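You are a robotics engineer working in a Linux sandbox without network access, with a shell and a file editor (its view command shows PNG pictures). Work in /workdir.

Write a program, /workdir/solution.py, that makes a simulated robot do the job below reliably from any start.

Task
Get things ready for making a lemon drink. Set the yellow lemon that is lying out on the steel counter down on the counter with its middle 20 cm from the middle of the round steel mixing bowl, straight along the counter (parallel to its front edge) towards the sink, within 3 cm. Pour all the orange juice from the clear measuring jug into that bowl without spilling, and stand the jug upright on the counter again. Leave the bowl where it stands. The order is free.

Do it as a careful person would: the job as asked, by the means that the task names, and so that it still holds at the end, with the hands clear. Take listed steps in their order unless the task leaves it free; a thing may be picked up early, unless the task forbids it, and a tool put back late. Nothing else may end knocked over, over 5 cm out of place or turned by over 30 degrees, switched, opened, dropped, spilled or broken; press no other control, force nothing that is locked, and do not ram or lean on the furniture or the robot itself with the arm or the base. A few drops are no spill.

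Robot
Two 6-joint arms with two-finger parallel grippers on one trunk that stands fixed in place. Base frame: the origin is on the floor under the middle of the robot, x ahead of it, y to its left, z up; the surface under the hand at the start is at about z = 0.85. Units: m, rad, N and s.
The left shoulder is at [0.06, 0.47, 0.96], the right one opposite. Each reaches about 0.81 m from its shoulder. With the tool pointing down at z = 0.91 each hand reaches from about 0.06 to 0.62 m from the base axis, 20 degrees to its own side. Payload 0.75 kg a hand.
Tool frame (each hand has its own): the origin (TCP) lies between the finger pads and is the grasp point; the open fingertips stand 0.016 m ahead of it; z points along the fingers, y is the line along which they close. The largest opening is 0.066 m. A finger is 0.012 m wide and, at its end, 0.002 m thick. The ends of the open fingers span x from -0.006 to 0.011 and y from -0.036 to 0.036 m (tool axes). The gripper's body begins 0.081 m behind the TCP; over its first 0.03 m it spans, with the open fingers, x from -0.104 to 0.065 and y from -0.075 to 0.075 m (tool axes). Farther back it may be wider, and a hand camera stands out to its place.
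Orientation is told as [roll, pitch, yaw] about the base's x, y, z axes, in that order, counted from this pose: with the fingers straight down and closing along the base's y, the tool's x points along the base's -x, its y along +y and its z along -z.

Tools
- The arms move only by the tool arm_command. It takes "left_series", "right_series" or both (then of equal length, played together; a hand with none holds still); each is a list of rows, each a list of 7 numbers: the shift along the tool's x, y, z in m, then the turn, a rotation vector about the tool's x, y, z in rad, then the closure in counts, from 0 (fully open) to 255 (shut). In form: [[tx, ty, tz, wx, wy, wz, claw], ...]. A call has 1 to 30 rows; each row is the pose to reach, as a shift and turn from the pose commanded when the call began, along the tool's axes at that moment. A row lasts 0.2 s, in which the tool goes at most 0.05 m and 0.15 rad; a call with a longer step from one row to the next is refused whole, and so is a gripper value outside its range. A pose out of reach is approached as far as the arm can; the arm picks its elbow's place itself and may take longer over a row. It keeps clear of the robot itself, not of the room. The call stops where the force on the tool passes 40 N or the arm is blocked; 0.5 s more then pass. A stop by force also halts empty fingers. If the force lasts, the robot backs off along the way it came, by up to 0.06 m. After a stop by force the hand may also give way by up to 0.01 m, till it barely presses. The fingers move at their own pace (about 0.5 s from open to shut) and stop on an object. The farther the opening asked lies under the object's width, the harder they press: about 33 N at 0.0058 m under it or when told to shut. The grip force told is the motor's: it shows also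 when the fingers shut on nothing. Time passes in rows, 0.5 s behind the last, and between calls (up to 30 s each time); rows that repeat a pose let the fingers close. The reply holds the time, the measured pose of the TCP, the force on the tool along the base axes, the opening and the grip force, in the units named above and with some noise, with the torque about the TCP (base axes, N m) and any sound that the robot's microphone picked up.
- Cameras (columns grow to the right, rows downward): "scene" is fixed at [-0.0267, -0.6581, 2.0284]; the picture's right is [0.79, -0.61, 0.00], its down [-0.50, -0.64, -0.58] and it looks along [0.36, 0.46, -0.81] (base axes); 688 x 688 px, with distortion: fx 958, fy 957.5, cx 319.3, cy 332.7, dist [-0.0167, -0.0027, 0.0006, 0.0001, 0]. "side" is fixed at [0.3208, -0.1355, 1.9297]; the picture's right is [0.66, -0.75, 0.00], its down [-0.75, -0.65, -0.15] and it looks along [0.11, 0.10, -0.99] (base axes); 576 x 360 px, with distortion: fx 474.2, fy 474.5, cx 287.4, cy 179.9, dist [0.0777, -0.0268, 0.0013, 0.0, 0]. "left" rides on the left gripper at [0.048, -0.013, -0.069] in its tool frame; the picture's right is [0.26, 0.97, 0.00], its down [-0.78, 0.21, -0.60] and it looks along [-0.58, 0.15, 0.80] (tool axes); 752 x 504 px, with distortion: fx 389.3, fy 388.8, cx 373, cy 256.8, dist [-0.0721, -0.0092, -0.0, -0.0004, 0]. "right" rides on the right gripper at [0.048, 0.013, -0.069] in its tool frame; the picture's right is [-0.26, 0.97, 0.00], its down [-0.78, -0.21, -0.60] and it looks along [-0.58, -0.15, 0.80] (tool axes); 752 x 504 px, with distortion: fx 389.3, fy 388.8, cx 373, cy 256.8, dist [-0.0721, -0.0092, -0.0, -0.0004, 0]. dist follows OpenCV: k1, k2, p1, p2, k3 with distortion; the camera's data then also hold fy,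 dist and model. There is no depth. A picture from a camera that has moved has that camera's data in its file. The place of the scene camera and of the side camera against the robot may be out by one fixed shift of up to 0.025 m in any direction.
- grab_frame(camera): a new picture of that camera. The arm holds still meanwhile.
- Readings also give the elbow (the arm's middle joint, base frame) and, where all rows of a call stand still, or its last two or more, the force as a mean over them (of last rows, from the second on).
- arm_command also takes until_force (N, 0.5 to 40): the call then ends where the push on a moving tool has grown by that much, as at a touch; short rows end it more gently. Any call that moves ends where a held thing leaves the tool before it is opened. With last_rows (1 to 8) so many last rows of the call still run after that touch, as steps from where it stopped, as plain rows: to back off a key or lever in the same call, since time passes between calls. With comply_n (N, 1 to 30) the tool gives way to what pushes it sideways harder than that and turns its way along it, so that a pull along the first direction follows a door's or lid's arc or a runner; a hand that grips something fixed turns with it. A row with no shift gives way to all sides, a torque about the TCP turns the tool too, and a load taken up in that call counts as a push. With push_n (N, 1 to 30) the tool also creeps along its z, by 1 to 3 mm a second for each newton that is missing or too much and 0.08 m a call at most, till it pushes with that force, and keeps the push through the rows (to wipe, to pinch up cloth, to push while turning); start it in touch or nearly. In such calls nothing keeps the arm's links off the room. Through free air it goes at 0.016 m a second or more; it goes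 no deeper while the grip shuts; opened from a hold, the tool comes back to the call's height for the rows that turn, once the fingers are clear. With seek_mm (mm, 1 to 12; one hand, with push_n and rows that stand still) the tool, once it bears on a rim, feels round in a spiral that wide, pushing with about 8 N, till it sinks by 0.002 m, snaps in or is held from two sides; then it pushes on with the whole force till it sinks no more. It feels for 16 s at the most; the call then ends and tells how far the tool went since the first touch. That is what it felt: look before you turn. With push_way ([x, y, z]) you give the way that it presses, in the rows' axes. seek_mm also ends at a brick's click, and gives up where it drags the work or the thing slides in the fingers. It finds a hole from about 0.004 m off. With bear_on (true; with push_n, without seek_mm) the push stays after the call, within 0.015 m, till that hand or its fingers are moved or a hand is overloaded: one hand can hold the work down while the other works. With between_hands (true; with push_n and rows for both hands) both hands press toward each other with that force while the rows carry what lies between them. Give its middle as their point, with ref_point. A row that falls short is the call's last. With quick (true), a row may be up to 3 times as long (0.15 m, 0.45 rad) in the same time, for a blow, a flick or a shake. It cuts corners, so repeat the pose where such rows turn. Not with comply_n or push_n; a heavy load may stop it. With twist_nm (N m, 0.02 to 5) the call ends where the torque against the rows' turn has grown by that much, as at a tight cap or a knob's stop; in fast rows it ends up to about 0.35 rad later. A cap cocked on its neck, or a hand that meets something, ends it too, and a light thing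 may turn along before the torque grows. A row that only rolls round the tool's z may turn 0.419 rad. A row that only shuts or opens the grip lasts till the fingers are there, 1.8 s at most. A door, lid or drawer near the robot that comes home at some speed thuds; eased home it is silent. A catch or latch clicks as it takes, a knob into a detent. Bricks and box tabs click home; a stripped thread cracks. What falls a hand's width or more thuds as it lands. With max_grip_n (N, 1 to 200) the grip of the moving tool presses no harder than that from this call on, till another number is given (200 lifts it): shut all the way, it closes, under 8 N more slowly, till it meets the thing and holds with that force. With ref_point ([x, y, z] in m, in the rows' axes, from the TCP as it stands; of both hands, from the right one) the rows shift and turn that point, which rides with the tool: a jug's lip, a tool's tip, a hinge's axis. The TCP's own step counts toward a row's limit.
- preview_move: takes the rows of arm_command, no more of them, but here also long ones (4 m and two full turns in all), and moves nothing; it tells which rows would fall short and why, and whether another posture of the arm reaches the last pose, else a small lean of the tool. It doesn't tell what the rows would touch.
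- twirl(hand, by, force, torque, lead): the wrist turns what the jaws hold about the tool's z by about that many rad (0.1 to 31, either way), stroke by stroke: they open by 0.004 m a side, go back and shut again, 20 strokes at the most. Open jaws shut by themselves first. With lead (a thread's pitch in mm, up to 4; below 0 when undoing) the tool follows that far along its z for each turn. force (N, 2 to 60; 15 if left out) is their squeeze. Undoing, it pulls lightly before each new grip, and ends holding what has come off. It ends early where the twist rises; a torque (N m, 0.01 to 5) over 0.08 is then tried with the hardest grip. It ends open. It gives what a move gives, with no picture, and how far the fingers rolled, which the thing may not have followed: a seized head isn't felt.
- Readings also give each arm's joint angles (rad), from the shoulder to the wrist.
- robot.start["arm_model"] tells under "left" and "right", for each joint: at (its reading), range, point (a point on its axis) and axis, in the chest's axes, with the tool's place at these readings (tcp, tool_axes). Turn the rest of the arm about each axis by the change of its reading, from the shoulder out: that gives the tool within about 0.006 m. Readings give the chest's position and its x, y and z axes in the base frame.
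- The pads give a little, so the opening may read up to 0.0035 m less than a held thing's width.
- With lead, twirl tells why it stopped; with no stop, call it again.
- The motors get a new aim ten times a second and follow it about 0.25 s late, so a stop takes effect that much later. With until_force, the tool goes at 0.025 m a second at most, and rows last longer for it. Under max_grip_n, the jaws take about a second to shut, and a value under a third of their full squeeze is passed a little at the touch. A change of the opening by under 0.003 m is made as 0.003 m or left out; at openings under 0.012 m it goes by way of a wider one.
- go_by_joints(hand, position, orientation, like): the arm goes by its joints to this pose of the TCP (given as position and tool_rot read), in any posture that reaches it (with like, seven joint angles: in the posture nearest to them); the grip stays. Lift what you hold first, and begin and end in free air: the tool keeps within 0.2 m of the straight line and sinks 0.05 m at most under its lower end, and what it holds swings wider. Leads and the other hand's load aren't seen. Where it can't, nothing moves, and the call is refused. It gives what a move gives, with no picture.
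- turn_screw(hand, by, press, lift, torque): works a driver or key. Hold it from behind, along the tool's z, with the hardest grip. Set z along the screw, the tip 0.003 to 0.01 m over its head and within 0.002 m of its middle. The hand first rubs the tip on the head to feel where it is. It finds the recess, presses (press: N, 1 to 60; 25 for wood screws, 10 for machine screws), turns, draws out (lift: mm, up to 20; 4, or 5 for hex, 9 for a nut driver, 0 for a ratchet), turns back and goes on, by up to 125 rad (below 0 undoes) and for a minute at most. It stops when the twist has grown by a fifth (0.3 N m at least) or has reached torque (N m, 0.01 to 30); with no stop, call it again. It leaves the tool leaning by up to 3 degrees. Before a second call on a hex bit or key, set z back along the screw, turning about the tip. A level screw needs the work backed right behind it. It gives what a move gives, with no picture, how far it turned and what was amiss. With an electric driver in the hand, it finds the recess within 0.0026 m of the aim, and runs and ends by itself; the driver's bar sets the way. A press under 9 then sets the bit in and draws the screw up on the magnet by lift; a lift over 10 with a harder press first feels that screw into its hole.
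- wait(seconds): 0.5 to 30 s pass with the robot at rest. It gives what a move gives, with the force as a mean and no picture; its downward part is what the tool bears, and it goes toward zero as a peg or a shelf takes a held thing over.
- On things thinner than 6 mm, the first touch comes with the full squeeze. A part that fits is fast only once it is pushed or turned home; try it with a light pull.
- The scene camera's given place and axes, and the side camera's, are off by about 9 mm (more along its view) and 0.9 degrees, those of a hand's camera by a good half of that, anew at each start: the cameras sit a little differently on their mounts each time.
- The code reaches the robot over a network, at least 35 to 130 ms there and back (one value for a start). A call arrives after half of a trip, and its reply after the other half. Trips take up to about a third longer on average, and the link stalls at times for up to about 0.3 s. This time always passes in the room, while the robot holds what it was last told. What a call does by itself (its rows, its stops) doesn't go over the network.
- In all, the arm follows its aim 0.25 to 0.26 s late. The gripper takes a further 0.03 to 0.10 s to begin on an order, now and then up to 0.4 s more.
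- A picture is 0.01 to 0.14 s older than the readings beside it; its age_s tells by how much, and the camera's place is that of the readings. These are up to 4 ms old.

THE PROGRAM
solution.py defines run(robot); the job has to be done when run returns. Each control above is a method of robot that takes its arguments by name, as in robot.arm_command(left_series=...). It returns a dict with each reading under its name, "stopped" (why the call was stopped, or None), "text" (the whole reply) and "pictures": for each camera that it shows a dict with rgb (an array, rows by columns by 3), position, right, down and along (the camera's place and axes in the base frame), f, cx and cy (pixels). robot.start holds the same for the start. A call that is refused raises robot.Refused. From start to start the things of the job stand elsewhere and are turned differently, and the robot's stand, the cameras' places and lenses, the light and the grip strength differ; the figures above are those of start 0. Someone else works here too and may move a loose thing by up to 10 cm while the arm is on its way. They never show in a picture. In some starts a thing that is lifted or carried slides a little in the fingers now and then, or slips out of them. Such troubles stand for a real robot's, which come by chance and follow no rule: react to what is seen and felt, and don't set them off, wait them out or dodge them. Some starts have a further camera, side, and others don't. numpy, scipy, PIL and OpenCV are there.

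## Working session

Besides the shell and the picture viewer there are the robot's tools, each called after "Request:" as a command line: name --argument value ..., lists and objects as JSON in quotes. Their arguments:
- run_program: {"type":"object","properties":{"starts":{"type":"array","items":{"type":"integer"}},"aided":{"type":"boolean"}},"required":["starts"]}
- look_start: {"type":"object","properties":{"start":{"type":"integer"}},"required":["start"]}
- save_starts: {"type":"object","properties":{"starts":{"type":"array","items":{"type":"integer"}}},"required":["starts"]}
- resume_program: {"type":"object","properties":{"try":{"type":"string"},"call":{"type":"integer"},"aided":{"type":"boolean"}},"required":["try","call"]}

Start 0 reads:
clock: 0.0
left_position: [0.3002, 0.4706, 1.1578]
left_tool_rot: [0.0, 0.009, 0.0]
left_ft_force: [0.4, -0.4, -0.6]
left_wrist_torque: [0.03, -0.04, 0.0]
left_gripper_width: 0.0659
left_grasp_force: 0.1
left_joint angles: [-0.002, -0.335, 0.0, 1.585, 0.0, 1.902, -0.003]
left_elbow: [0.017, 0.4701, 1.2631]
right_position: [0.3004, -0.4702, 1.1582]
right_tool_rot: [-0.002, 0.005, 0.003]
right_ft_force: [0.6, 0.2, 0.2]
right_wrist_torque: [0.03, 0.04, 0.0]
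right_gripper_width: 0.0659
right_grasp_force: 0.0
right_joint angles: [0.0, -0.337, 0.0, 1.585, -0.002, 1.901, -0.003]
right_elbow: [0.017, -0.47, 1.263]
chest position: [0.0, 0.0001, 0.9599]
chest axes: [[1.0, 0.0, 0.0], [0.0, 1.0, 0.0], [0.0, 0.0, 1.0]]
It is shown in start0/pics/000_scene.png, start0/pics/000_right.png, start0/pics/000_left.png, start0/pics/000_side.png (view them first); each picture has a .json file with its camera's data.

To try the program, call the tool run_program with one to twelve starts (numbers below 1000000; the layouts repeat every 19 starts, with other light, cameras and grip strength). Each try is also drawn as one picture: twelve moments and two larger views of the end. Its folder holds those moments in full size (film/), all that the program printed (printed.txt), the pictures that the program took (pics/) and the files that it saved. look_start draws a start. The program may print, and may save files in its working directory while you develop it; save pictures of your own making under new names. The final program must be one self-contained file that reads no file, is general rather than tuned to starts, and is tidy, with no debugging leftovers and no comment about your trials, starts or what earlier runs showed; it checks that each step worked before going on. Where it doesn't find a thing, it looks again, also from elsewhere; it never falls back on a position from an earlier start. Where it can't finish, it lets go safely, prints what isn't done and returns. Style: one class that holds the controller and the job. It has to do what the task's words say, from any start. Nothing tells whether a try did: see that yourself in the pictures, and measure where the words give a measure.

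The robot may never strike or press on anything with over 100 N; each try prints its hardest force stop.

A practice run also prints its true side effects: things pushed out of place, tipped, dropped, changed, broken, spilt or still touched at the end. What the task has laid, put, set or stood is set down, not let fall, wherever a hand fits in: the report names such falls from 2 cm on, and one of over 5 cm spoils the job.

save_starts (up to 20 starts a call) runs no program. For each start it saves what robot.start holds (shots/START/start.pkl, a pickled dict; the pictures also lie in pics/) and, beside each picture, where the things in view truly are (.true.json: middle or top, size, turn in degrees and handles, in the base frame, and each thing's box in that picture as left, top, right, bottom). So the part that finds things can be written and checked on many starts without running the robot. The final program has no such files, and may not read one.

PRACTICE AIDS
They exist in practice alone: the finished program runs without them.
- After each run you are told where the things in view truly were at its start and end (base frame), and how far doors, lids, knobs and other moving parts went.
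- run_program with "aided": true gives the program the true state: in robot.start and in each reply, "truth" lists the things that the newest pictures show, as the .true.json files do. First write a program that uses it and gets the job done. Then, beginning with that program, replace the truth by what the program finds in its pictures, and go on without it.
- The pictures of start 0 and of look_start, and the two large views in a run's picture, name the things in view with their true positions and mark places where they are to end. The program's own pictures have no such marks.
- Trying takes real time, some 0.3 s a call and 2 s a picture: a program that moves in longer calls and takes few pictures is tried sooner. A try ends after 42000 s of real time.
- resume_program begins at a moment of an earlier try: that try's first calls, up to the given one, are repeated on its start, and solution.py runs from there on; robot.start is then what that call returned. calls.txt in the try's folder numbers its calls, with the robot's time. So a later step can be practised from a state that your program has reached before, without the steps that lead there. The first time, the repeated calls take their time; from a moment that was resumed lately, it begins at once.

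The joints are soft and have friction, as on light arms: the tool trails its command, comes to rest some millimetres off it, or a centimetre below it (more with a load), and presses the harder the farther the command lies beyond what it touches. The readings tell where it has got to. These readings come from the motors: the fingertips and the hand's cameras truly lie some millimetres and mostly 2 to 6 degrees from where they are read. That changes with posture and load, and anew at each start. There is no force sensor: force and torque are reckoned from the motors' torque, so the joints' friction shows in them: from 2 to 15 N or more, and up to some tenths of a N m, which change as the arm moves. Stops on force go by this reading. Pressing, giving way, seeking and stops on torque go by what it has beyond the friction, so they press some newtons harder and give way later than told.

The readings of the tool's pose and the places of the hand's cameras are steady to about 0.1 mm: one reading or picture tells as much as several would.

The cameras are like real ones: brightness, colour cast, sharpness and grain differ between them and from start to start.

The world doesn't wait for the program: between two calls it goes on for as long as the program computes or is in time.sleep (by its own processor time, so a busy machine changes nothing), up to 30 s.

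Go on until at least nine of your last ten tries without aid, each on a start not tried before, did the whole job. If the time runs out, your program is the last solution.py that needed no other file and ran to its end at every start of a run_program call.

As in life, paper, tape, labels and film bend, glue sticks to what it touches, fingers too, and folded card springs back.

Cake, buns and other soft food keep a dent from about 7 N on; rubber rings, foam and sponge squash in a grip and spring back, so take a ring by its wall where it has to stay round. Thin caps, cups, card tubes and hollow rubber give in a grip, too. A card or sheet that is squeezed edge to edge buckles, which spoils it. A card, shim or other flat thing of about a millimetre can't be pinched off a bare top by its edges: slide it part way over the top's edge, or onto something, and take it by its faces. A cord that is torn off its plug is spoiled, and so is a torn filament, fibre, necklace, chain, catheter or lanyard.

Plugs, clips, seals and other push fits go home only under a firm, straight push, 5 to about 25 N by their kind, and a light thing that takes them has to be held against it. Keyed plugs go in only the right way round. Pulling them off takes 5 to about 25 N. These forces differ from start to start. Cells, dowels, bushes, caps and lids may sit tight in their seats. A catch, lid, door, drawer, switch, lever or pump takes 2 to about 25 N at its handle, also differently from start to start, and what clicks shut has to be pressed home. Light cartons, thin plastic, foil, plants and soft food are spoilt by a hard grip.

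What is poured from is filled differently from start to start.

```bash
cd /workdir; ls -laR . | head -60; for f in start0/pics/*.json; do echo $f; cat $f; echo; done; nproc; free -g; python3 -V
```

```text
.:
total 16
drwxr-xr-x  4 agent agent 4096 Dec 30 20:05 .
drwxr-xr-x 22 root  root  4096 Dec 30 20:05 ..
drwxr-xr-x  2 agent agent 4096 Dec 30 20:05 pics
drwxr-xr-x  3 agent agent 4096 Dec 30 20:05 start0

./pics:
total 8
drwxr-xr-x 2 agent agent 4096 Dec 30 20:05 .
drwxr-xr-x 4 agent agent 4096 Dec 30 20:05 ..

./start0:
total 12
drwxr-xr-x 3 agent agent 4096 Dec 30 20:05 .
drwxr-xr-x 4 agent agent 4096 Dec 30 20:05 ..
drwxr-xr-x 2 agent agent 4096 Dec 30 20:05 pics

./start0/pics:
total 2056
drwxr-xr-x 2 agent agent   4096 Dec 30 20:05 .
drwxr-xr-x 3 agent agent   4096 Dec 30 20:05 ..
-rw-r--r-- 1 agent agent    275 Jan  1  1970 000_left.json
-rw-r--r-- 1 agent agent 512550 Jan  1  1970 000_left.png
-rw-r--r-- 1 agent agent    277 Jan  1  1970 000_right.json
-rw-r--r-- 1 agent agent 548997 Jan  1  1970 000_right.png
-rw-r--r-- 1 agent agent    276 Jan  1  1970 000_scene.json
-rw-r--r-- 1 agent agent 670059 Jan  1  1970 000_scene.png
-rw-r--r-- 1 agent agent    273 Jan  1  1970 000_side.json
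-rw-r--r-- 1 agent agent 336827 Jan  1  1970 000_side.png
start0/pics/000_left.json
{"position": [0.253, 0.4574, 1.2277], "right": [-0.2556, 0.9668, 0.0003], "down": [0.7804, 0.2061, 0.5903], "along": [0.5707, 0.1511, -0.8071], "f": 389.3, "cx": 373.0, "cy": 256.8, "fy": 388.8, "dist": [-0.0721, -0.0092, -0.0, -0.0004, 0], "model": "radial", "age_s": 0.032}
start0/pics/000_right.json
{"position": [0.2528, -0.457, 1.2276], "right": [0.2532, 0.9675, -0.0039], "down": [0.7797, -0.2017, 0.5927], "along": [0.5726, -0.153, -0.8054], "f": 389.3, "cx": 373.0, "cy": 256.8, "fy": 388.8, "dist": [-0.0721, -0.0092, -0.0, -0.0004, 0], "model": "radial", "age_s": 0.021}
start0/pics/000_scene.json
{"position": [-0.0267, -0.6581, 2.0284], "right": [0.7889, -0.6146, 0.0], "down": [-0.4993, -0.6409, -0.5831], "along": [0.3584, 0.46, -0.8124], "f": 958.0, "cx": 319.3, "cy": 332.7, "fy": 957.5, "dist": [-0.0167, -0.0027, 0.0006, 0.0001, 0], "model": "radial", "age_s": 0.09}
start0/pics/000_side.json
{"position": [0.3208, -0.1355, 1.9297], "right": [0.6567, -0.7541, 0.0], "down": [-0.746, -0.6497, -0.1461], "along": [0.1102, 0.0959, -0.9893], "f": 474.2, "cx": 287.4, "cy": 179.9, "fy": 474.5, "dist": [0.0777, -0.0268, 0.0013, 0.0, 0], "model": "radial", "age_s": 0.045}
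2
               total        used        free      shared  buff/cache   available
Mem:               3           0           3           0           0           3
Swap:              0           0           0
Python 3.13.15
```

View /workdir/start0/pics/000_scene.png

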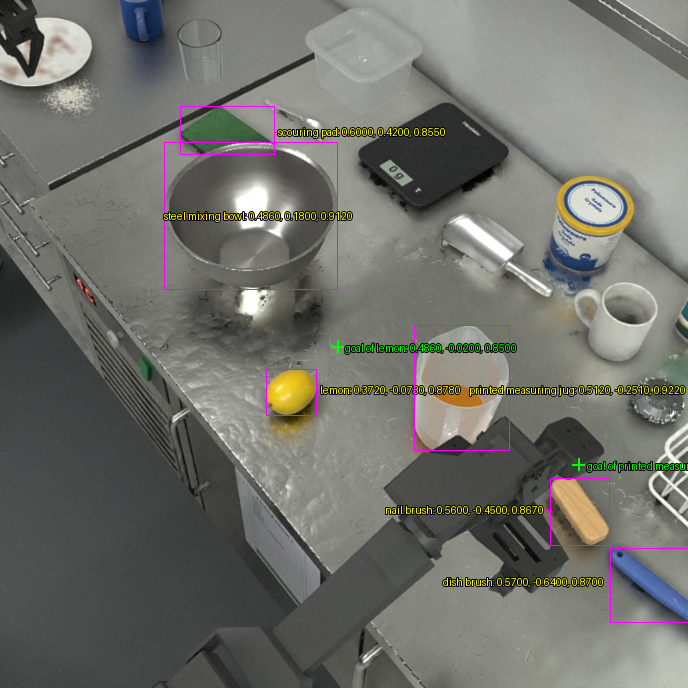

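View /workdir/start0/pics/000_right.png

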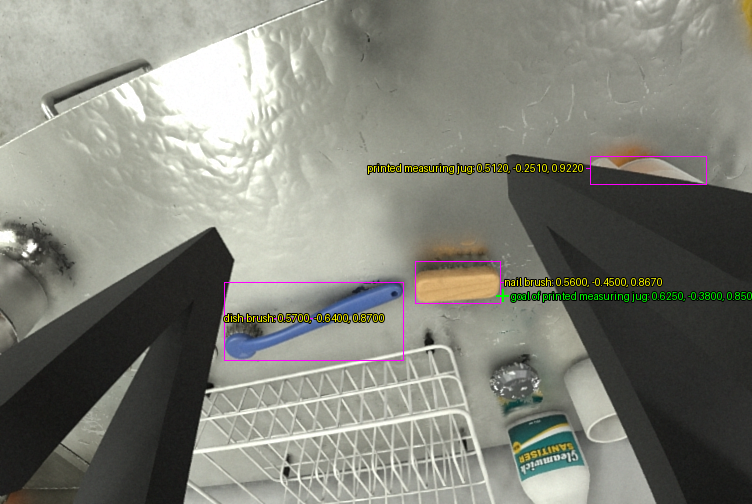

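View /workdir/start0/pics/000_left.png

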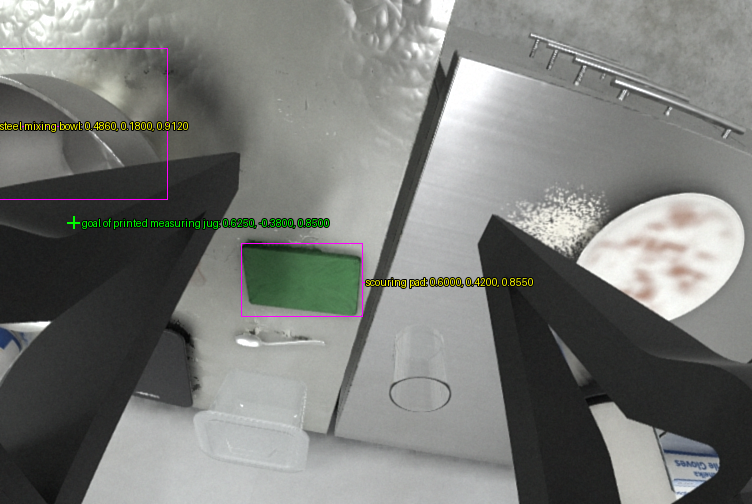

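View /workdir/start0/pics/000_side.png

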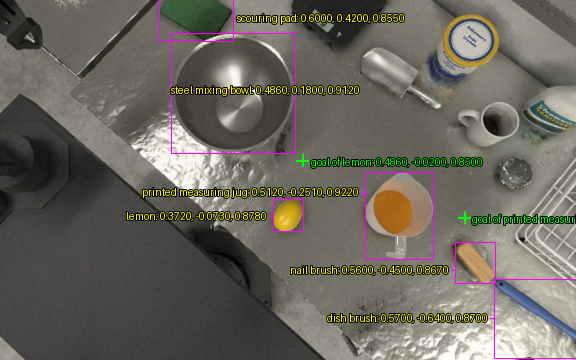

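Request:
save_starts --starts '[0,1,2,3,4,5,6,7,8,9,10,11,12,13,14,15,16,17,18]'

```text
shots/0: start.pkl, pics/000_scene.true.json, pics/000_right.true.json, pics/000_left.true.json, pics/000_side.true.json
shots/1: start.pkl, pics/000_scene.true.json, pics/000_right.true.json, pics/000_left.true.json, pics/000_side.true.json
shots/2: start.pkl, pics/000_scene.true.json, pics/000_right.true.json, pics/000_left.true.json, pics/000_side.true.json
shots/3: start.pkl, pics/000_scene.true.json, pics/000_right.true.json, pics/000_left.true.json, pics/000_side.true.json
shots/4: start.pkl, pics/000_scene.true.json, pics/000_right.true.json, pics/000_left.true.json, pics/000_side.true.json
shots/5: start.pkl, pics/000_scene.true.json, pics/000_right.true.json, pics/000_left.true.json, pics/000_side.true.json
shots/6: start.pkl, pics/000_scene.true.json, pics/000_right.true.json, pics/000_left.true.json, pics/000_side.true.json
shots/7: start.pkl, pics/000_scene.true.json, pics/000_right.true.json, pics/000_left.true.json, pics/000_side.true.json
shots/8: start.pkl, pics/000_scene.true.json, pics/000_right.true.json, pics/000_left.true.json, pics/000_side.true.json
shots/9: start.pkl, pics/000_scene.true.json, pics/000_right.true.json, pics/000_left.true.json, pics/000_side.true.json
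shots/10: start.pkl, pics/000_scene.true.json, pics/000_right.true.json, pics/000_left.true.json, pics/000_side.true.json
shots/11: start.pkl, pics/000_scene.true.json, pics/000_right.true.json, pics/000_left.true.json, pics/000_side.true.json
shots/12: start.pkl, pics/000_scene.true.json, pics/000_right.true.json, pics/000_left.true.json, pics/000_side.true.json
shots/13: start.pkl, pics/000_scene.true.json, pics/000_right.true.json, pics/000_left.true.json, pics/000_side.true.json
shots/14: start.pkl, pics/000_scene.true.json, pics/000_right.true.json, pics/000_left.true.json, pics/000_side.true.json
shots/15: start.pkl, pics/000_scene.true.json, pics/000_right.true.json, pics/000_left.true.json, pics/000_side.true.json
shots/16: start.pkl, pics/000_scene.true.json, pics/000_right.true.json, pics/000_left.true.json, pics/000_side.true.json
shots/17: start.pkl, pics/000_scene.true.json, pics/000_right.true.json, pics/000_left.true.json, pics/000_side.true.json
shots/18: start.pkl, pics/000_scene.true.json, pics/000_right.true.json, pics/000_left.true.json, pics/000_side.true.json
```

```bash
cd /workdir; ls; ls shots shots/0 shots/0/pics
```

```text
pics
shots
start0
shots:
0
1
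10
11
12
13
14
15
16
17
18
2
3
4
5
6
7
8
9

shots/0:
pics
start.pkl

shots/0/pics:
000_left.json
000_left.png
000_left.true.json
000_right.json
000_right.png
000_right.true.json
000_scene.json
000_scene.png
000_scene.true.json
000_side.json
000_side.png
000_side.true.json
```

```bash
cd /workdir; cat shots/0/pics/000_scene.true.json; echo; python3 -c "
import pickle,numpy as np
d=pickle.load(open('shots/0/start.pkl','rb'))
for k,v in d.items():
    if k=='pictures':
        for c,p in v.items(): print(c,{a:(b.shape if hasattr(b,'shape') else b) for a,b in p.items()})
    else: print(k,':',v)
"; pip list 2>/dev/null
```

```text
{"time_s": 0.0, "things": [{"name": "lemon", "centre": [0.372, -0.073, 0.878], "size": [0.084, 0.058, 0.057], "yaw": -173.0, "tilt": 0, "foot_top_z": [0.85, 0.907], "box": [266, 369, 316, 415]}, {"name": "steel counter top", "top": [0.625, -0.38, 0.85], "size": [1.72, 0.7], "yaw": -90.0}, {"name": "printed measuring jug", "centre": [0.512, -0.251, 0.922], "size": [0.173, 0.12, 0.145], "yaw": -142.0, "tilt": 0, "foot_top_z": [0.85, 0.995], "handles": [[0.449, -0.3, 0.93]], "box": [414, 325, 509, 450]}, {"name": "steel mixing bowl", "centre": [0.486, 0.18, 0.912], "size": [0.26, 0.256, 0.125], "yaw": -90.0, "tilt": 0, "foot_top_z": [0.85, 0.975], "box": [164, 142, 337, 289]}, {"name": "nail brush", "centre": [0.56, -0.45, 0.867], "size": [0.095, 0.036, 0.034], "yaw": -102.0, "tilt": 0, "foot_top_z": [0.85, 0.884], "box": [550, 478, 609, 545]}, {"name": "scouring pad", "centre": [0.6, 0.42, 0.855], "corners": [[0.658, 0.354, 0.855], [0.638, 0.499, 0.855], [0.542, 0.486, 0.855], [0.562, 0.341, 0.855]], "top_z": 0.859, "box": [180, 106, 274, 154]}, {"name": "dish brush", "centre": [0.57, -0.64, 0.87], "size": [0.25, 0.05, 0.039], "yaw": -86.0, "tilt":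 0, "foot_top_z": [0.85, 0.889], "handles": [[0.565, -0.575, 0.863]], "box": [610, 548, 691, 622]}]}
stopped : None
text : clock: 0.0
left_position: [0.3002, 0.4706, 1.1578]
left_tool_rot: [0.0, 0.009, 0.0]
left_ft_force: [0.4, -0.4, -0.6]
left_wrist_torque: [0.03, -0.04, 0.0]
left_gripper_width: 0.0659
left_grasp_force: 0.1
left_joint angles: [-0.002, -0.335, 0.0, 1.585, 0.0, 1.902, -0.003]
left_elbow: [0.017, 0.4701, 1.2631]
right_position: [0.3004, -0.4702, 1.1582]
right_tool_rot: [-0.002, 0.005, 0.003]
right_ft_force: [0.6, 0.2, 0.2]
right_wrist_torque: [0.03, 0.04, 0.0]
right_gripper_width: 0.0659
right_grasp_force: 0.0
right_joint angles: [0.0, -0.337, 0.0, 1.585, -0.002, 1.901, -0.003]
right_elbow: [0.017, -0.47, 1.263]
chest position: [0.0, 0.0001, 0.9599]
chest axes: [[1.0, 0.0, 0.0], [0.0, 1.0, 0.0], [0.0, 0.0, 1.0]]
clock : 0.0
left_position : [0.3002, 0.4706, 1.1578]
left_tool_rot : [0.0, 0.009, 0.0]
left_ft_force : [0.4, -0.4, -0.6]
left_wrist_torque : [0.03, -0.04, 0.0]
left_gripper_width : 0.0659
left_grasp_force : 0.1
left_joint angles : [-0.002, -0.335, 0.0, 1.585, 0.0, 1.902, -0.003]
left_elbow : [0.017, 0.4701, 1.2631]
right_position : [0.3004, -0.4702, 1.1582]
right_tool_rot : [-0.002, 0.005, 0.003]
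right_ft_force : [0.6, 0.2, 0.2]
right_wrist_torque : [0.03, 0.04, 0.0]
right_gripper_width : 0.0659
right_grasp_force : 0.0
right_joint angles : [0.0, -0.337, 0.0, 1.585, -0.002, 1.901, -0.003]
right_elbow : [0.017, -0.47, 1.263]
chest position : [0.0, 0.0001, 0.9599]
chest axes : [[1.0, 0.0, 0.0], [0.0, 1.0, 0.0], [0.0, 0.0, 1.0]]
scene {'position': (3,), 'right': (3,), 'down': (3,), 'along': (3,), 'f': 958.0, 'cx': 319.3, 'cy': 332.7, 'fy': 957.5, 'dist': (5,), 'model': 'radial', 'age_s': 0.09, 'rgb': (688, 688, 3)}
right {'position': (3,), 'right': (3,), 'down': (3,), 'along': (3,), 'f': 389.3, 'cx': 373.0, 'cy': 256.8, 'fy': 388.8, 'dist': (5,), 'model': 'radial', 'age_s': 0.021, 'rgb': (504, 752, 3)}
left {'position': (3,), 'right': (3,), 'down': (3,), 'along': (3,), 'f': 389.3, 'cx': 373.0, 'cy': 256.8, 'fy': 388.8, 'dist': (5,), 'model': 'radial', 'age_s': 0.032, 'rgb': (504, 752, 3)}
side {'position': (3,), 'right': (3,), 'down': (3,), 'along': (3,), 'f': 474.2, 'cx': 287.4, 'cy': 179.9, 'fy': 474.5, 'dist': (5,), 'model': 'radial', 'age_s': 0.045, 'rgb': (360, 576, 3)}
arm_model : {'left': {'at': [-0.00244, -0.33598, 0.0, 1.58511, 0.00017, 1.90154, -0.00332], 'range': [[-3.05433, 3.05433], [-1.81514, 1.22173], [0.0, 0.0], [0.03491, 3.10669], [-3.05433, 3.05433], [-1.8326, 2.19911], [-3.05433, 3.05433]], 'point': [[0.06, 0.47, -0.048], [0.06, 0.47, 0.0], [0.06, 0.47, 0.0], [0.0173, 0.4699, 0.3029], [0.2071, 0.4704, 0.3661], [0.3019, 0.4706, 0.3977], [0.301, 0.4706, 0.2929]], 'axis': [[0.0, 0.0, -1.0], [-0.0024, 1.0, 0.0], [0.0, 0.0, 0.0], [-0.0024, 1.0, 0.0], [-0.9487, -0.0023, -0.3161], [-0.0023, 1.0, -0.0002], [0.0092, 0.0002, 1.0]], 'slides': [False, False, False, False, False, False, False], 'tcp': [0.3002, 0.4705, 0.1979], 'tool_axes': [[-1.0, 0.0002, 0.0084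], [0.0002, 1.0, -0.0002], [-0.0084, -0.0002, -1.0]]}, 'right': {'at': [0.0007, -0.33632, 0.0, 1.58424, -0.0014, 1.90066, -0.00401], 'range': [[-3.05433, 3.05433], [-1.81514, 1.22173], [0.0, 0.0], [0.03491, 3.10669], [-3.05433, 3.05433], [-1.8326, 2.19911], [-3.05433, 3.05433]], 'point': [[0.06, -0.47, -0.0481], [0.06, -0.47, 0.0], [0.06, -0.47, 0.0], [0.0172, -0.47, 0.3028], [0.2069, -0.4699, 0.3663], [0.3017, -0.4698, 0.3981], [0.301, -0.47, 0.2933]], 'axis': [[0.0, 0.0, 1.0], [-0.0006, 1.0, 0.0], [0.0, 0.0, 0.0], [-0.0006, 1.0, 0.0], [0.9483, 0.0006, 0.3174], [-0.0002, 1.0, -0.0013], [-0.0069, -0.0013, -1.0]], 'slides': [False, False, False, False, False, False, False], 'tcp': [0.3004, -0.4701, 0.1983], 'tool_axes': [[-1.0, -0.0034, 0.0061], [-0.0034, 1.0, -0.0013], [-0.0061, -0.0013, -1.0]]}}
```

```bash
cd /workdir; mkdir -p v; cat > mont.py <<'E'
import sys
from PIL import Image, ImageDraw
def mont(files,out,cols,scale=1.0,labels=None):
    ims=[Image.open(f).convert('RGB') if isinstance(f,str) else Image.fromarray(f) for f in files]
    ims=[i.resize((int(i.width*scale),int(i.height*scale)),Image.LANCZOS) for i in ims]
    w=max(i.width for i in ims);h=max(i.height for i in ims)
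    rows=(len(ims)+cols-1)//cols
    M=Image.new('RGB',(w*cols,h*rows))
    for k,i in enumerate(ims):
        M.paste(i,((k%cols)*w,(k//cols)*h))
        ImageDraw.Draw(M).text(((k%cols)*w+3,(k//cols)*h+3),str(labels[k]) if labels else (files[k][-34:] if isinstance(files[k],str) else str(k)),fill=(255,0,0))
    M.save(out)
if __name__=='__main__':
    mont(sys.argv[4:],sys.argv[1],int(sys.argv[2]),float(sys.argv[3]))
E
python3 mont.py v/a.png 3 0.9 shots/{0,1,2,3,4,5}/pics/000_scene.png; python3 mont.py v/b.png 3 0.9 shots/{6,7,8,9,10,11}/pics/000_scene.png; python3 mont.py v/c.png 4 0.7 shots/{12,13,14,15,16,17,18}/pics/000_scene.png
```

```text
(no output)
```

View /workdir/v/a.png

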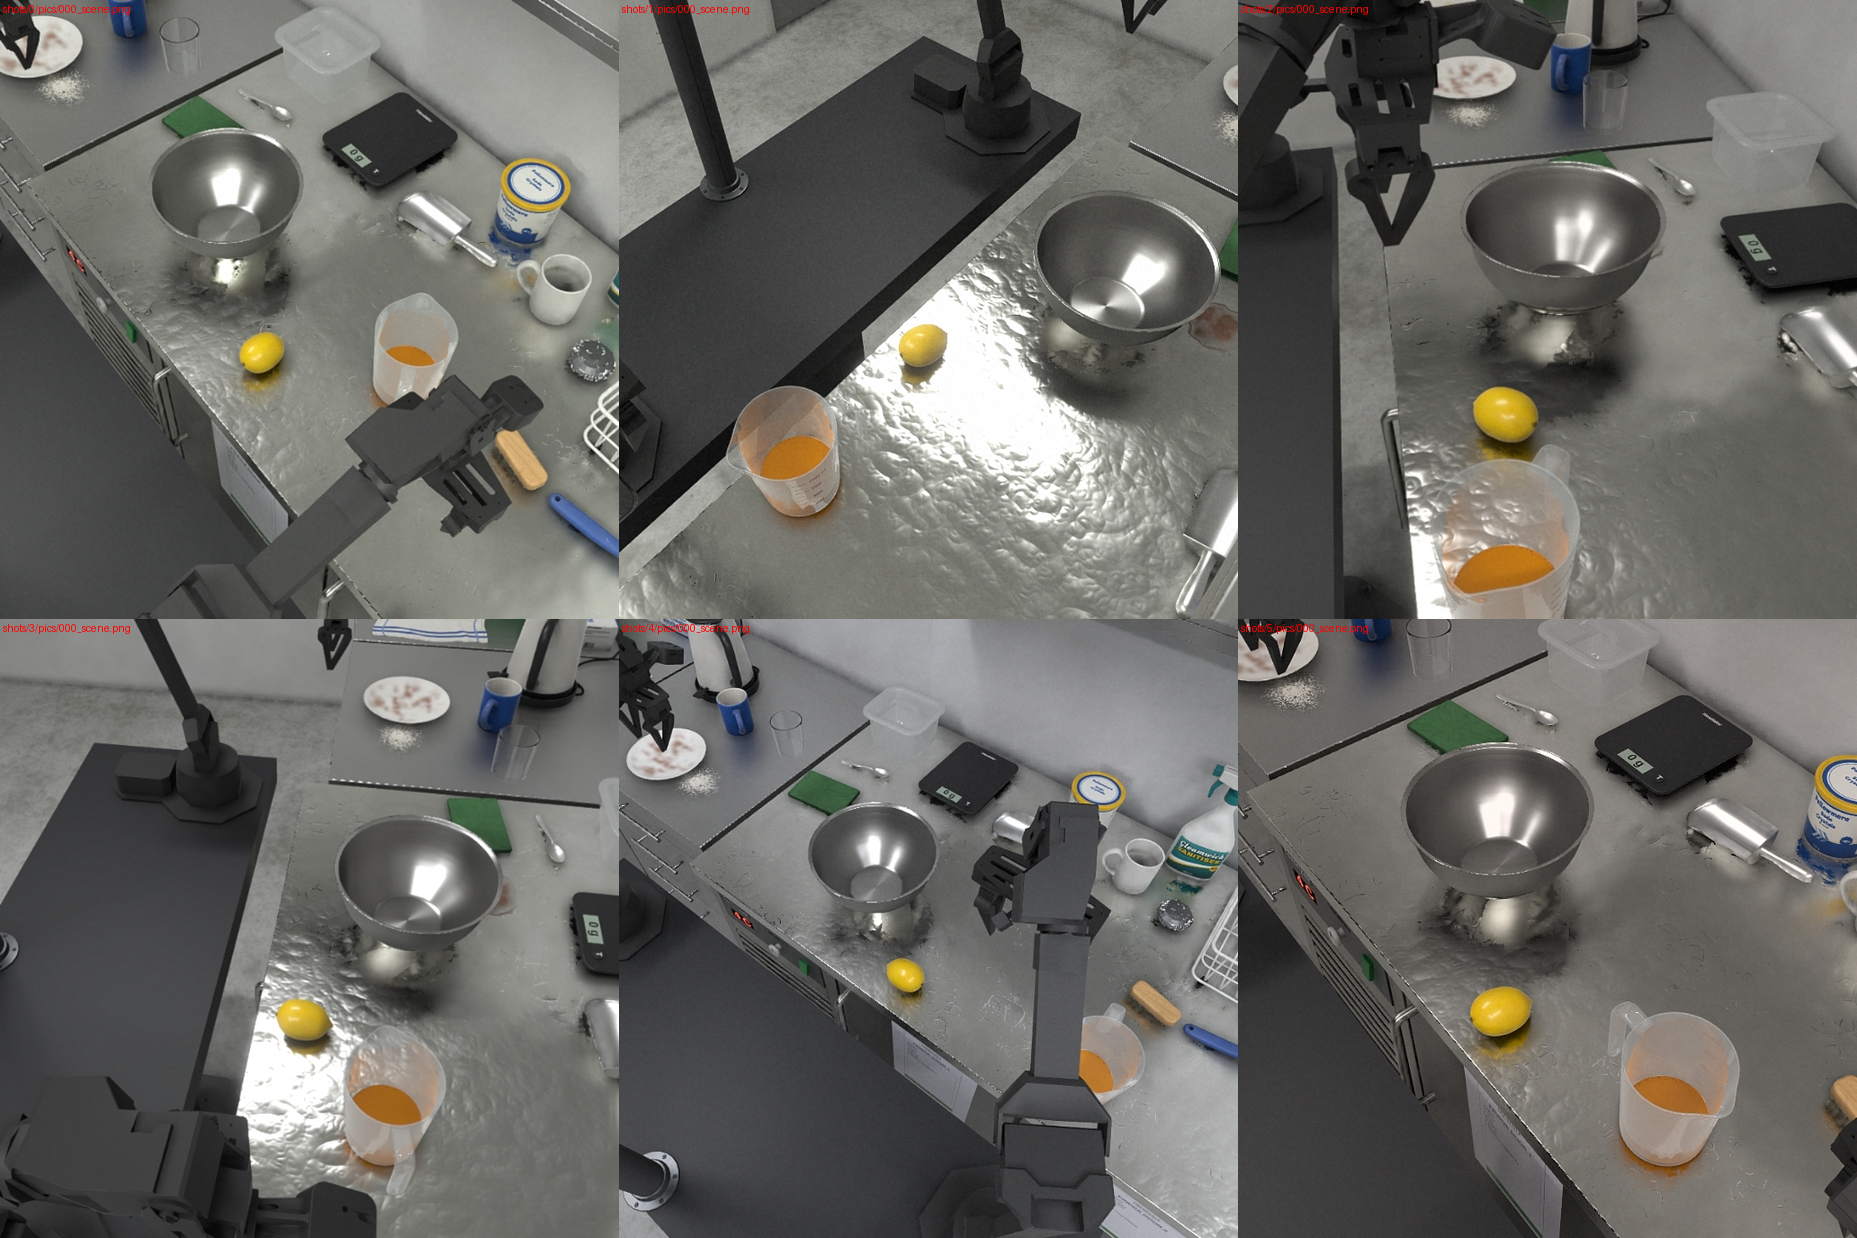

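```bash
cd /workdir; python3 -c "
import pickle,json,glob,numpy as np
for s in range(19):
    T={}
    for f in glob.glob(f'shots/{s}/pics/*.true.json'):
        for t in json.load(open(f))['things']: T[t['name']]=t
    d=pickle.load(open(f'shots/{s}/start.pkl','rb'))
    l=T['lemon'];j=T['printed measuring jug'];b=T['steel mixing bowl'];c=T['steel counter top']
    print(s,'L',l['centre'],l['size'],l['yaw'],'| J',j['centre'],j['size'],j['yaw'],j['handles'],'| B',b['centre'],b['size'],'| C',c['top'],c['yaw'])
for s in range(19):
    d=pickle.load(open(f'shots/{s}/start.pkl','rb'))
    print(s,d['left_position'],d['right_position'],d['chest position'],{c:(np.round(p['position'],2).tolist(),p['rgb'].shape[:2],p['f'],p['model']) for c,p in d['pictures'].items() if c in('scene','side')}, d['pictures']['right']['rgb'].shape,d['pictures']['right']['f'])
"; python3 -c "
import cv2,scipy,numpy;print(cv2.__version__,scipy.__version__,numpy.__version__)"; python3 -c "import matplotlib"; python3 -c "import sklearn"; python3 -c "import mujoco"
```

```text
0 L [0.372, -0.073, 0.878] [0.084, 0.058, 0.057] -173.0 | J [0.512, -0.251, 0.922] [0.173, 0.12, 0.145] -142.0 [[0.449, -0.3, 0.93]] | B [0.486, 0.18, 0.912] [0.26, 0.256, 0.125] | C [0.625, -0.38, 0.85] -90.0
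1 L [0.314, -0.042, 0.878] [0.084, 0.058, 0.057] -102.0 | J [0.323, -0.283, 0.922] [0.173, 0.12, 0.145] 73.0 [[0.348, -0.206, 0.93]] | B [0.471, 0.209, 0.912] [0.26, 0.256, 0.125] | C [0.625, -0.33, 0.85] -90.0
2 L [0.369, -0.124, 0.878] [0.084, 0.058, 0.057] -46.0 | J [0.345, -0.326, 0.922] [0.173, 0.12, 0.145] 50.0 [[0.396, -0.264, 0.93]] | B [0.487, 0.105, 0.912] [0.26, 0.256, 0.125] | C [0.625, -0.43, 0.85] -90.0
3 L [0.329, -0.076, 0.878] [0.084, 0.058, 0.057] -178.0 | J [0.454, -0.226, 0.922] [0.173, 0.12, 0.145] -79.0 [[0.469, -0.305, 0.93]] | B [0.473, 0.159, 0.912] [0.26, 0.256, 0.125] | C [0.625, -0.38, 0.85] -90.0
4 L [0.32, -0.1, 0.878] [0.084, 0.058, 0.057] -90.0 | J [0.368, -0.459, 0.922] [0.173, 0.12, 0.145] 10.0 [[0.448, -0.445, 0.93]] | B [0.461, 0.087, 0.912] [0.26, 0.256, 0.125] | C [0.625, -0.43, 0.85] -90.0
5 L [0.318, 0.014, 0.878] [0.084, 0.058, 0.057] 171.0 | J [0.38, -0.196, 0.922] [0.173, 0.12, 0.145] 86.0 [[0.385, -0.116, 0.93]] | B [0.473, 0.23, 0.912] [0.26, 0.256, 0.125] | C [0.625, -0.28, 0.85] -90.0
6 L [0.406, -0.094, 0.878] [0.084, 0.058, 0.057] -123.0 | J [0.439, -0.298, 0.922] [0.173, 0.12, 0.145] 58.0 [[0.481, -0.229, 0.93]] | B [0.506, 0.194, 0.912] [0.26, 0.256, 0.125] | C [0.675, -0.38, 0.85] -90.0
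7 L [0.349, -0.094, 0.878] [0.084, 0.058, 0.057] -27.0 | J [0.412, -0.388, 0.922] [0.173, 0.12, 0.145] -57.0 [[0.456, -0.455, 0.93]] | B [0.481, 0.197, 0.912] [0.26, 0.256, 0.125] | C [0.625, -0.38, 0.85] -90.0
8 L [0.402, -0.146, 0.878] [0.084, 0.058, 0.057] 91.0 | J [0.352, -0.397, 0.922] [0.173, 0.12, 0.145] 9.0 [[0.432, -0.384, 0.93]] | B [0.456, 0.093, 0.912] [0.26, 0.256, 0.125] | C [0.625, -0.43, 0.85] -90.0
9 L [0.436, -0.022, 0.878] [0.084, 0.058, 0.057] -126.0 | J [0.552, -0.202, 0.922] [0.173, 0.12, 0.145] 60.0 [[0.592, -0.132, 0.93]] | B [0.537, 0.207, 0.912] [0.26, 0.256, 0.125] | C [0.675, -0.33, 0.85] -90.0
10 L [0.337, -0.041, 0.878] [0.084, 0.058, 0.057] -166.0 | J [0.334, -0.268, 0.922] [0.173, 0.12, 0.145] -59.0 [[0.375, -0.336, 0.93]] | B [0.485, 0.189, 0.912] [0.26, 0.256, 0.125] | C [0.625, -0.33, 0.85] -90.0
11 L [0.356, -0.099, 0.878] [0.084, 0.058, 0.057] 106.0 | J [0.465, -0.29, 0.922] [0.173, 0.12, 0.145] 12.0 [[0.544, -0.274, 0.93]] | B [0.478, 0.142, 0.912] [0.26, 0.256, 0.125] | C [0.625, -0.38, 0.85] -90.0
12 L [0.394, -0.043, 0.878] [0.084, 0.058, 0.057] -72.0 | J [0.39, -0.253, 0.922] [0.173, 0.12, 0.145] 73.0 [[0.413, -0.176, 0.93]] | B [0.459, 0.213, 0.912] [0.26, 0.256, 0.125] | C [0.625, -0.33, 0.85] -90.0
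13 L [0.392, -0.129, 0.878] [0.084, 0.058, 0.057] -69.0 | J [0.492, -0.309, 0.922] [0.173, 0.12, 0.145] -71.0 [[0.517, -0.385, 0.93]] | B [0.466, 0.1, 0.912] [0.26, 0.256, 0.125] | C [0.625, -0.43, 0.85] -90.0
14 L [0.435, -0.147, 0.878] [0.084, 0.058, 0.057] -115.0 | J [0.422, -0.371, 0.922] [0.173, 0.12, 0.145] 122.0 [[0.38, -0.302, 0.93]] | B [0.506, 0.096, 0.912] [0.26, 0.256, 0.125] | C [0.675, -0.43, 0.85] -90.0
15 L [0.35, -0.047, 0.878] [0.084, 0.058, 0.057] -50.0 | J [0.446, -0.242, 0.922] [0.173, 0.12, 0.145] 169.0 [[0.367, -0.227, 0.93]] | B [0.503, 0.174, 0.912] [0.26, 0.256, 0.125] | C [0.675, -0.33, 0.85] -90.0
16 L [0.439, -0.035, 0.878] [0.084, 0.058, 0.057] -61.0 | J [0.419, -0.177, 0.922] [0.173, 0.12, 0.145] 168.0 [[0.34, -0.16, 0.93]] | B [0.518, 0.207, 0.912] [0.26, 0.256, 0.125] | C [0.675, -0.33, 0.85] -90.0
17 L [0.389, -0.1, 0.878] [0.084, 0.058, 0.057] -90.0 | J [0.451, -0.426, 0.922] [0.173, 0.12, 0.145] -114.0 [[0.418, -0.5, 0.93]] | B [0.502, 0.101, 0.912] [0.26, 0.256, 0.125] | C [0.675, -0.43, 0.85] -90.0
18 L [0.304, -0.05, 0.878] [0.084, 0.058, 0.057] -90.0 | J [0.374, -0.369, 0.922] [0.173, 0.12, 0.145] 93.0 [[0.37, -0.289, 0.93]] | B [0.465, 0.17, 0.912] [0.26, 0.256, 0.125] | C [0.625, -0.38, 0.85] -90.0
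0 [0.3002, 0.4706, 1.1578] [0.3004, -0.4702, 1.1582] [0.0, 0.0001, 0.9599] {'scene': ([-0.03, -0.66, 2.03], (688, 688), 958.0, 'radial'), 'side': ([0.32, -0.14, 1.93], (360, 576), 474.2, 'radial')} (504, 752, 3) 389.3
1 [0.3003, 0.4703, 1.1578] [0.3001, -0.4701, 1.1583] [0.0001, 0.0002, 0.96] {'scene': ([0.66, -0.48, 1.72], (688, 688), 755.4, 'radial'), 'side': ([0.55, 0.11, 1.9], (360, 576), 427.1, 'radial')} (504, 752, 3) 389.3
2 [0.3007, 0.4697, 1.1581] [0.2828, -0.2139, 1.2224] [0.0001, -0.0001, 0.96] {'scene': ([0.28, -0.72, 1.53], (688, 688), 854.0, 'radial'), 'side': ([0.57, 0.11, 1.9], (360, 576), 431.0, 'radial')} (504, 752, 3) 389.3
3 [0.3001, 0.4702, 1.1584] [0.3001, -0.4702, 1.1581] [-0.0, -0.0001, 0.9601] {'scene': ([0.4, -0.59, 1.71], (688, 688), 734.2, 'radial'), 'side': ([0.62, 0.16, 1.88], (360, 576), 451.5, 'radial')} (504, 752, 3) 389.3
4 [0.3003, 0.47, 1.1581] [0.3014, -0.2912, 1.2231] [0.0001, 0.0001, 0.9601] {'scene': ([-0.05, -0.42, 1.8], (688, 688), 609.5, 'radial'), 'side': ([0.41, 0.18, 1.96], (360, 576), 399.1, 'radial')} (504, 752, 3) 389.3
5 [0.3003, 0.4693, 1.1582] [0.3005, -0.4705, 1.1579] [0.0, 0.0002, 0.9601] {'scene': ([-0.01, -0.44, 1.75], (688, 688), 941.8, 'radial'), 'side': ([0.34, 0.18, 1.92], (360, 576), 397.8, 'radial')} (504, 752, 3) 389.3
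6 [0.3003, 0.4697, 1.1582] [0.3001, -0.4697, 1.1579] [0.0, -0.0, 0.96] {'scene': ([0.67, -0.66, 1.6], (688, 688), 731.9, 'radial'), 'side': ([0.72, 0.09, 1.88], (360, 576), 402.5, 'radial')} (504, 752, 3) 389.3
7 [0.3004, 0.4703, 1.1584] [0.285, -0.2112, 1.222] [-0.0001, 0.0001, 0.9601] {'scene': ([0.65, -0.65, 1.65], (688, 688), 701.6, 'radial'), 'side': ([0.79, -0.09, 2.24], (360, 576), 474.2, 'radial')} (504, 752, 3) 389.3
8 [0.2999, 0.4698, 1.158] [0.2905, -0.302, 1.2229] [-0.0, 0.0001, 0.9601] {'scene': ([0.44, -0.87, 1.94], (688, 688), 851.5, 'radial'), 'side': ([0.55, -0.15, 1.91], (360, 576), 474.2, 'radial')} (504, 752, 3) 389.3
9 [0.3007, 0.4697, 1.1581] [0.3004, -0.47, 1.1578] [-0.0001, 0.0002, 0.96] {'scene': ([0.33, -0.7, 1.61], (688, 688), 877.5, 'radial'), 'side': ([0.34, -0.08, 1.94], (360, 576), 474.2, 'radial')} (504, 752, 3) 389.3
10 [0.3003, 0.4705, 1.1586] [0.3002, -0.47, 1.1587] [-0.0, -0.0001, 0.96] {'scene': ([-0.13, -0.39, 1.69], (688, 688), 712.7, 'radial'), 'side': ([0.52, 0.0, 1.92], (360, 576), 412.1, 'radial')} (504, 752, 3) 389.3
11 [0.3005, 0.4698, 1.1577] [0.3004, -0.4701, 1.1584] [0.0, -0.0001, 0.96] {'scene': ([0.17, -0.51, 1.76], (688, 688), 813.4, 'radial'), 'side': ([0.53, -0.01, 1.93], (360, 576), 469.9, 'radial')} (504, 752, 3) 389.3
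12 [0.3009, 0.4697, 1.1581] [0.3003, -0.47, 1.158] [0.0, -0.0001, 0.96] {'scene': ([-0.15, -0.48, 1.61], (688, 688), 733.3, 'radial'), 'side': ([0.09, -0.01, 1.9], (360, 576), 377.6, 'radial')} (504, 752, 3) 389.3
13 [0.3005, 0.4706, 1.1583] [0.3005, -0.4699, 1.1584] [-0.0001, 0.0001, 0.9602] {'scene': ([0.27, -0.77, 2.02], (688, 688), 958.0, 'radial'), 'side': ([0.75, -0.0, 2.23], (360, 576), 474.2, 'radial')} (504, 752, 3) 389.3
14 [0.3001, 0.4697, 1.158] [0.3061, -0.2862, 1.2229] [0.0001, -0.0, 0.96] {'scene': ([0.84, -0.39, 1.75], (688, 688), 754.3, 'radial'), 'side': ([0.33, 0.1, 1.95], (360, 576), 397.4, 'radial')} (504, 752, 3) 389.3
15 [0.3003, 0.4697, 1.1585] [0.3004, -0.4695, 1.1586] [-0.0001, -0.0, 0.9601] {'scene': ([0.58, -0.7, 1.56], (688, 688), 838.2, 'radial'), 'side': ([0.12, -0.03, 1.91], (360, 576), 379.6, 'radial')} (504, 752, 3) 389.3
16 [0.3002, 0.4695, 1.158] [0.3005, -0.4701, 1.1585] [-0.0002, 0.0, 0.9601] {'scene': ([0.63, -0.67, 1.61], (688, 688), 779.4, 'radial'), 'side': ([0.64, 0.04, 1.92], (360, 576), 392.6, 'radial')} (504, 752, 3) 389.3
17 [0.3007, 0.4701, 1.1581] [0.298, -0.2938, 1.2228] [0.0001, -0.0, 0.96] {'scene': ([0.32, -0.66, 1.74], (688, 688), 619.6, 'radial'), 'side': ([0.63, 0.08, 1.95], (360, 576), 402.5, 'radial')} (504, 752, 3) 389.3
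18 [0.3005, 0.4705, 1.158] [0.3005, -0.4698, 1.1583] [-0.0001, 0.0001, 0.96] {'scene': ([0.48, -0.79, 2.0], (688, 688), 958.0, 'radial'), 'side': ([0.41, 0.04, 1.93], (360, 576), 385.9, 'radial')} (504, 752, 3) 389.3
4.12.0 1.16.1 2.3.5Traceback (most recent call last):
  File "<string>", line 1, in <module>
    import matplotlib
ModuleNotFoundError: No module named 'matplotlib'
Traceback (most recent call last):
  File "<string>", line 1, in <module>
    import sklearn
ModuleNotFoundError: No module named 'sklearn'
```

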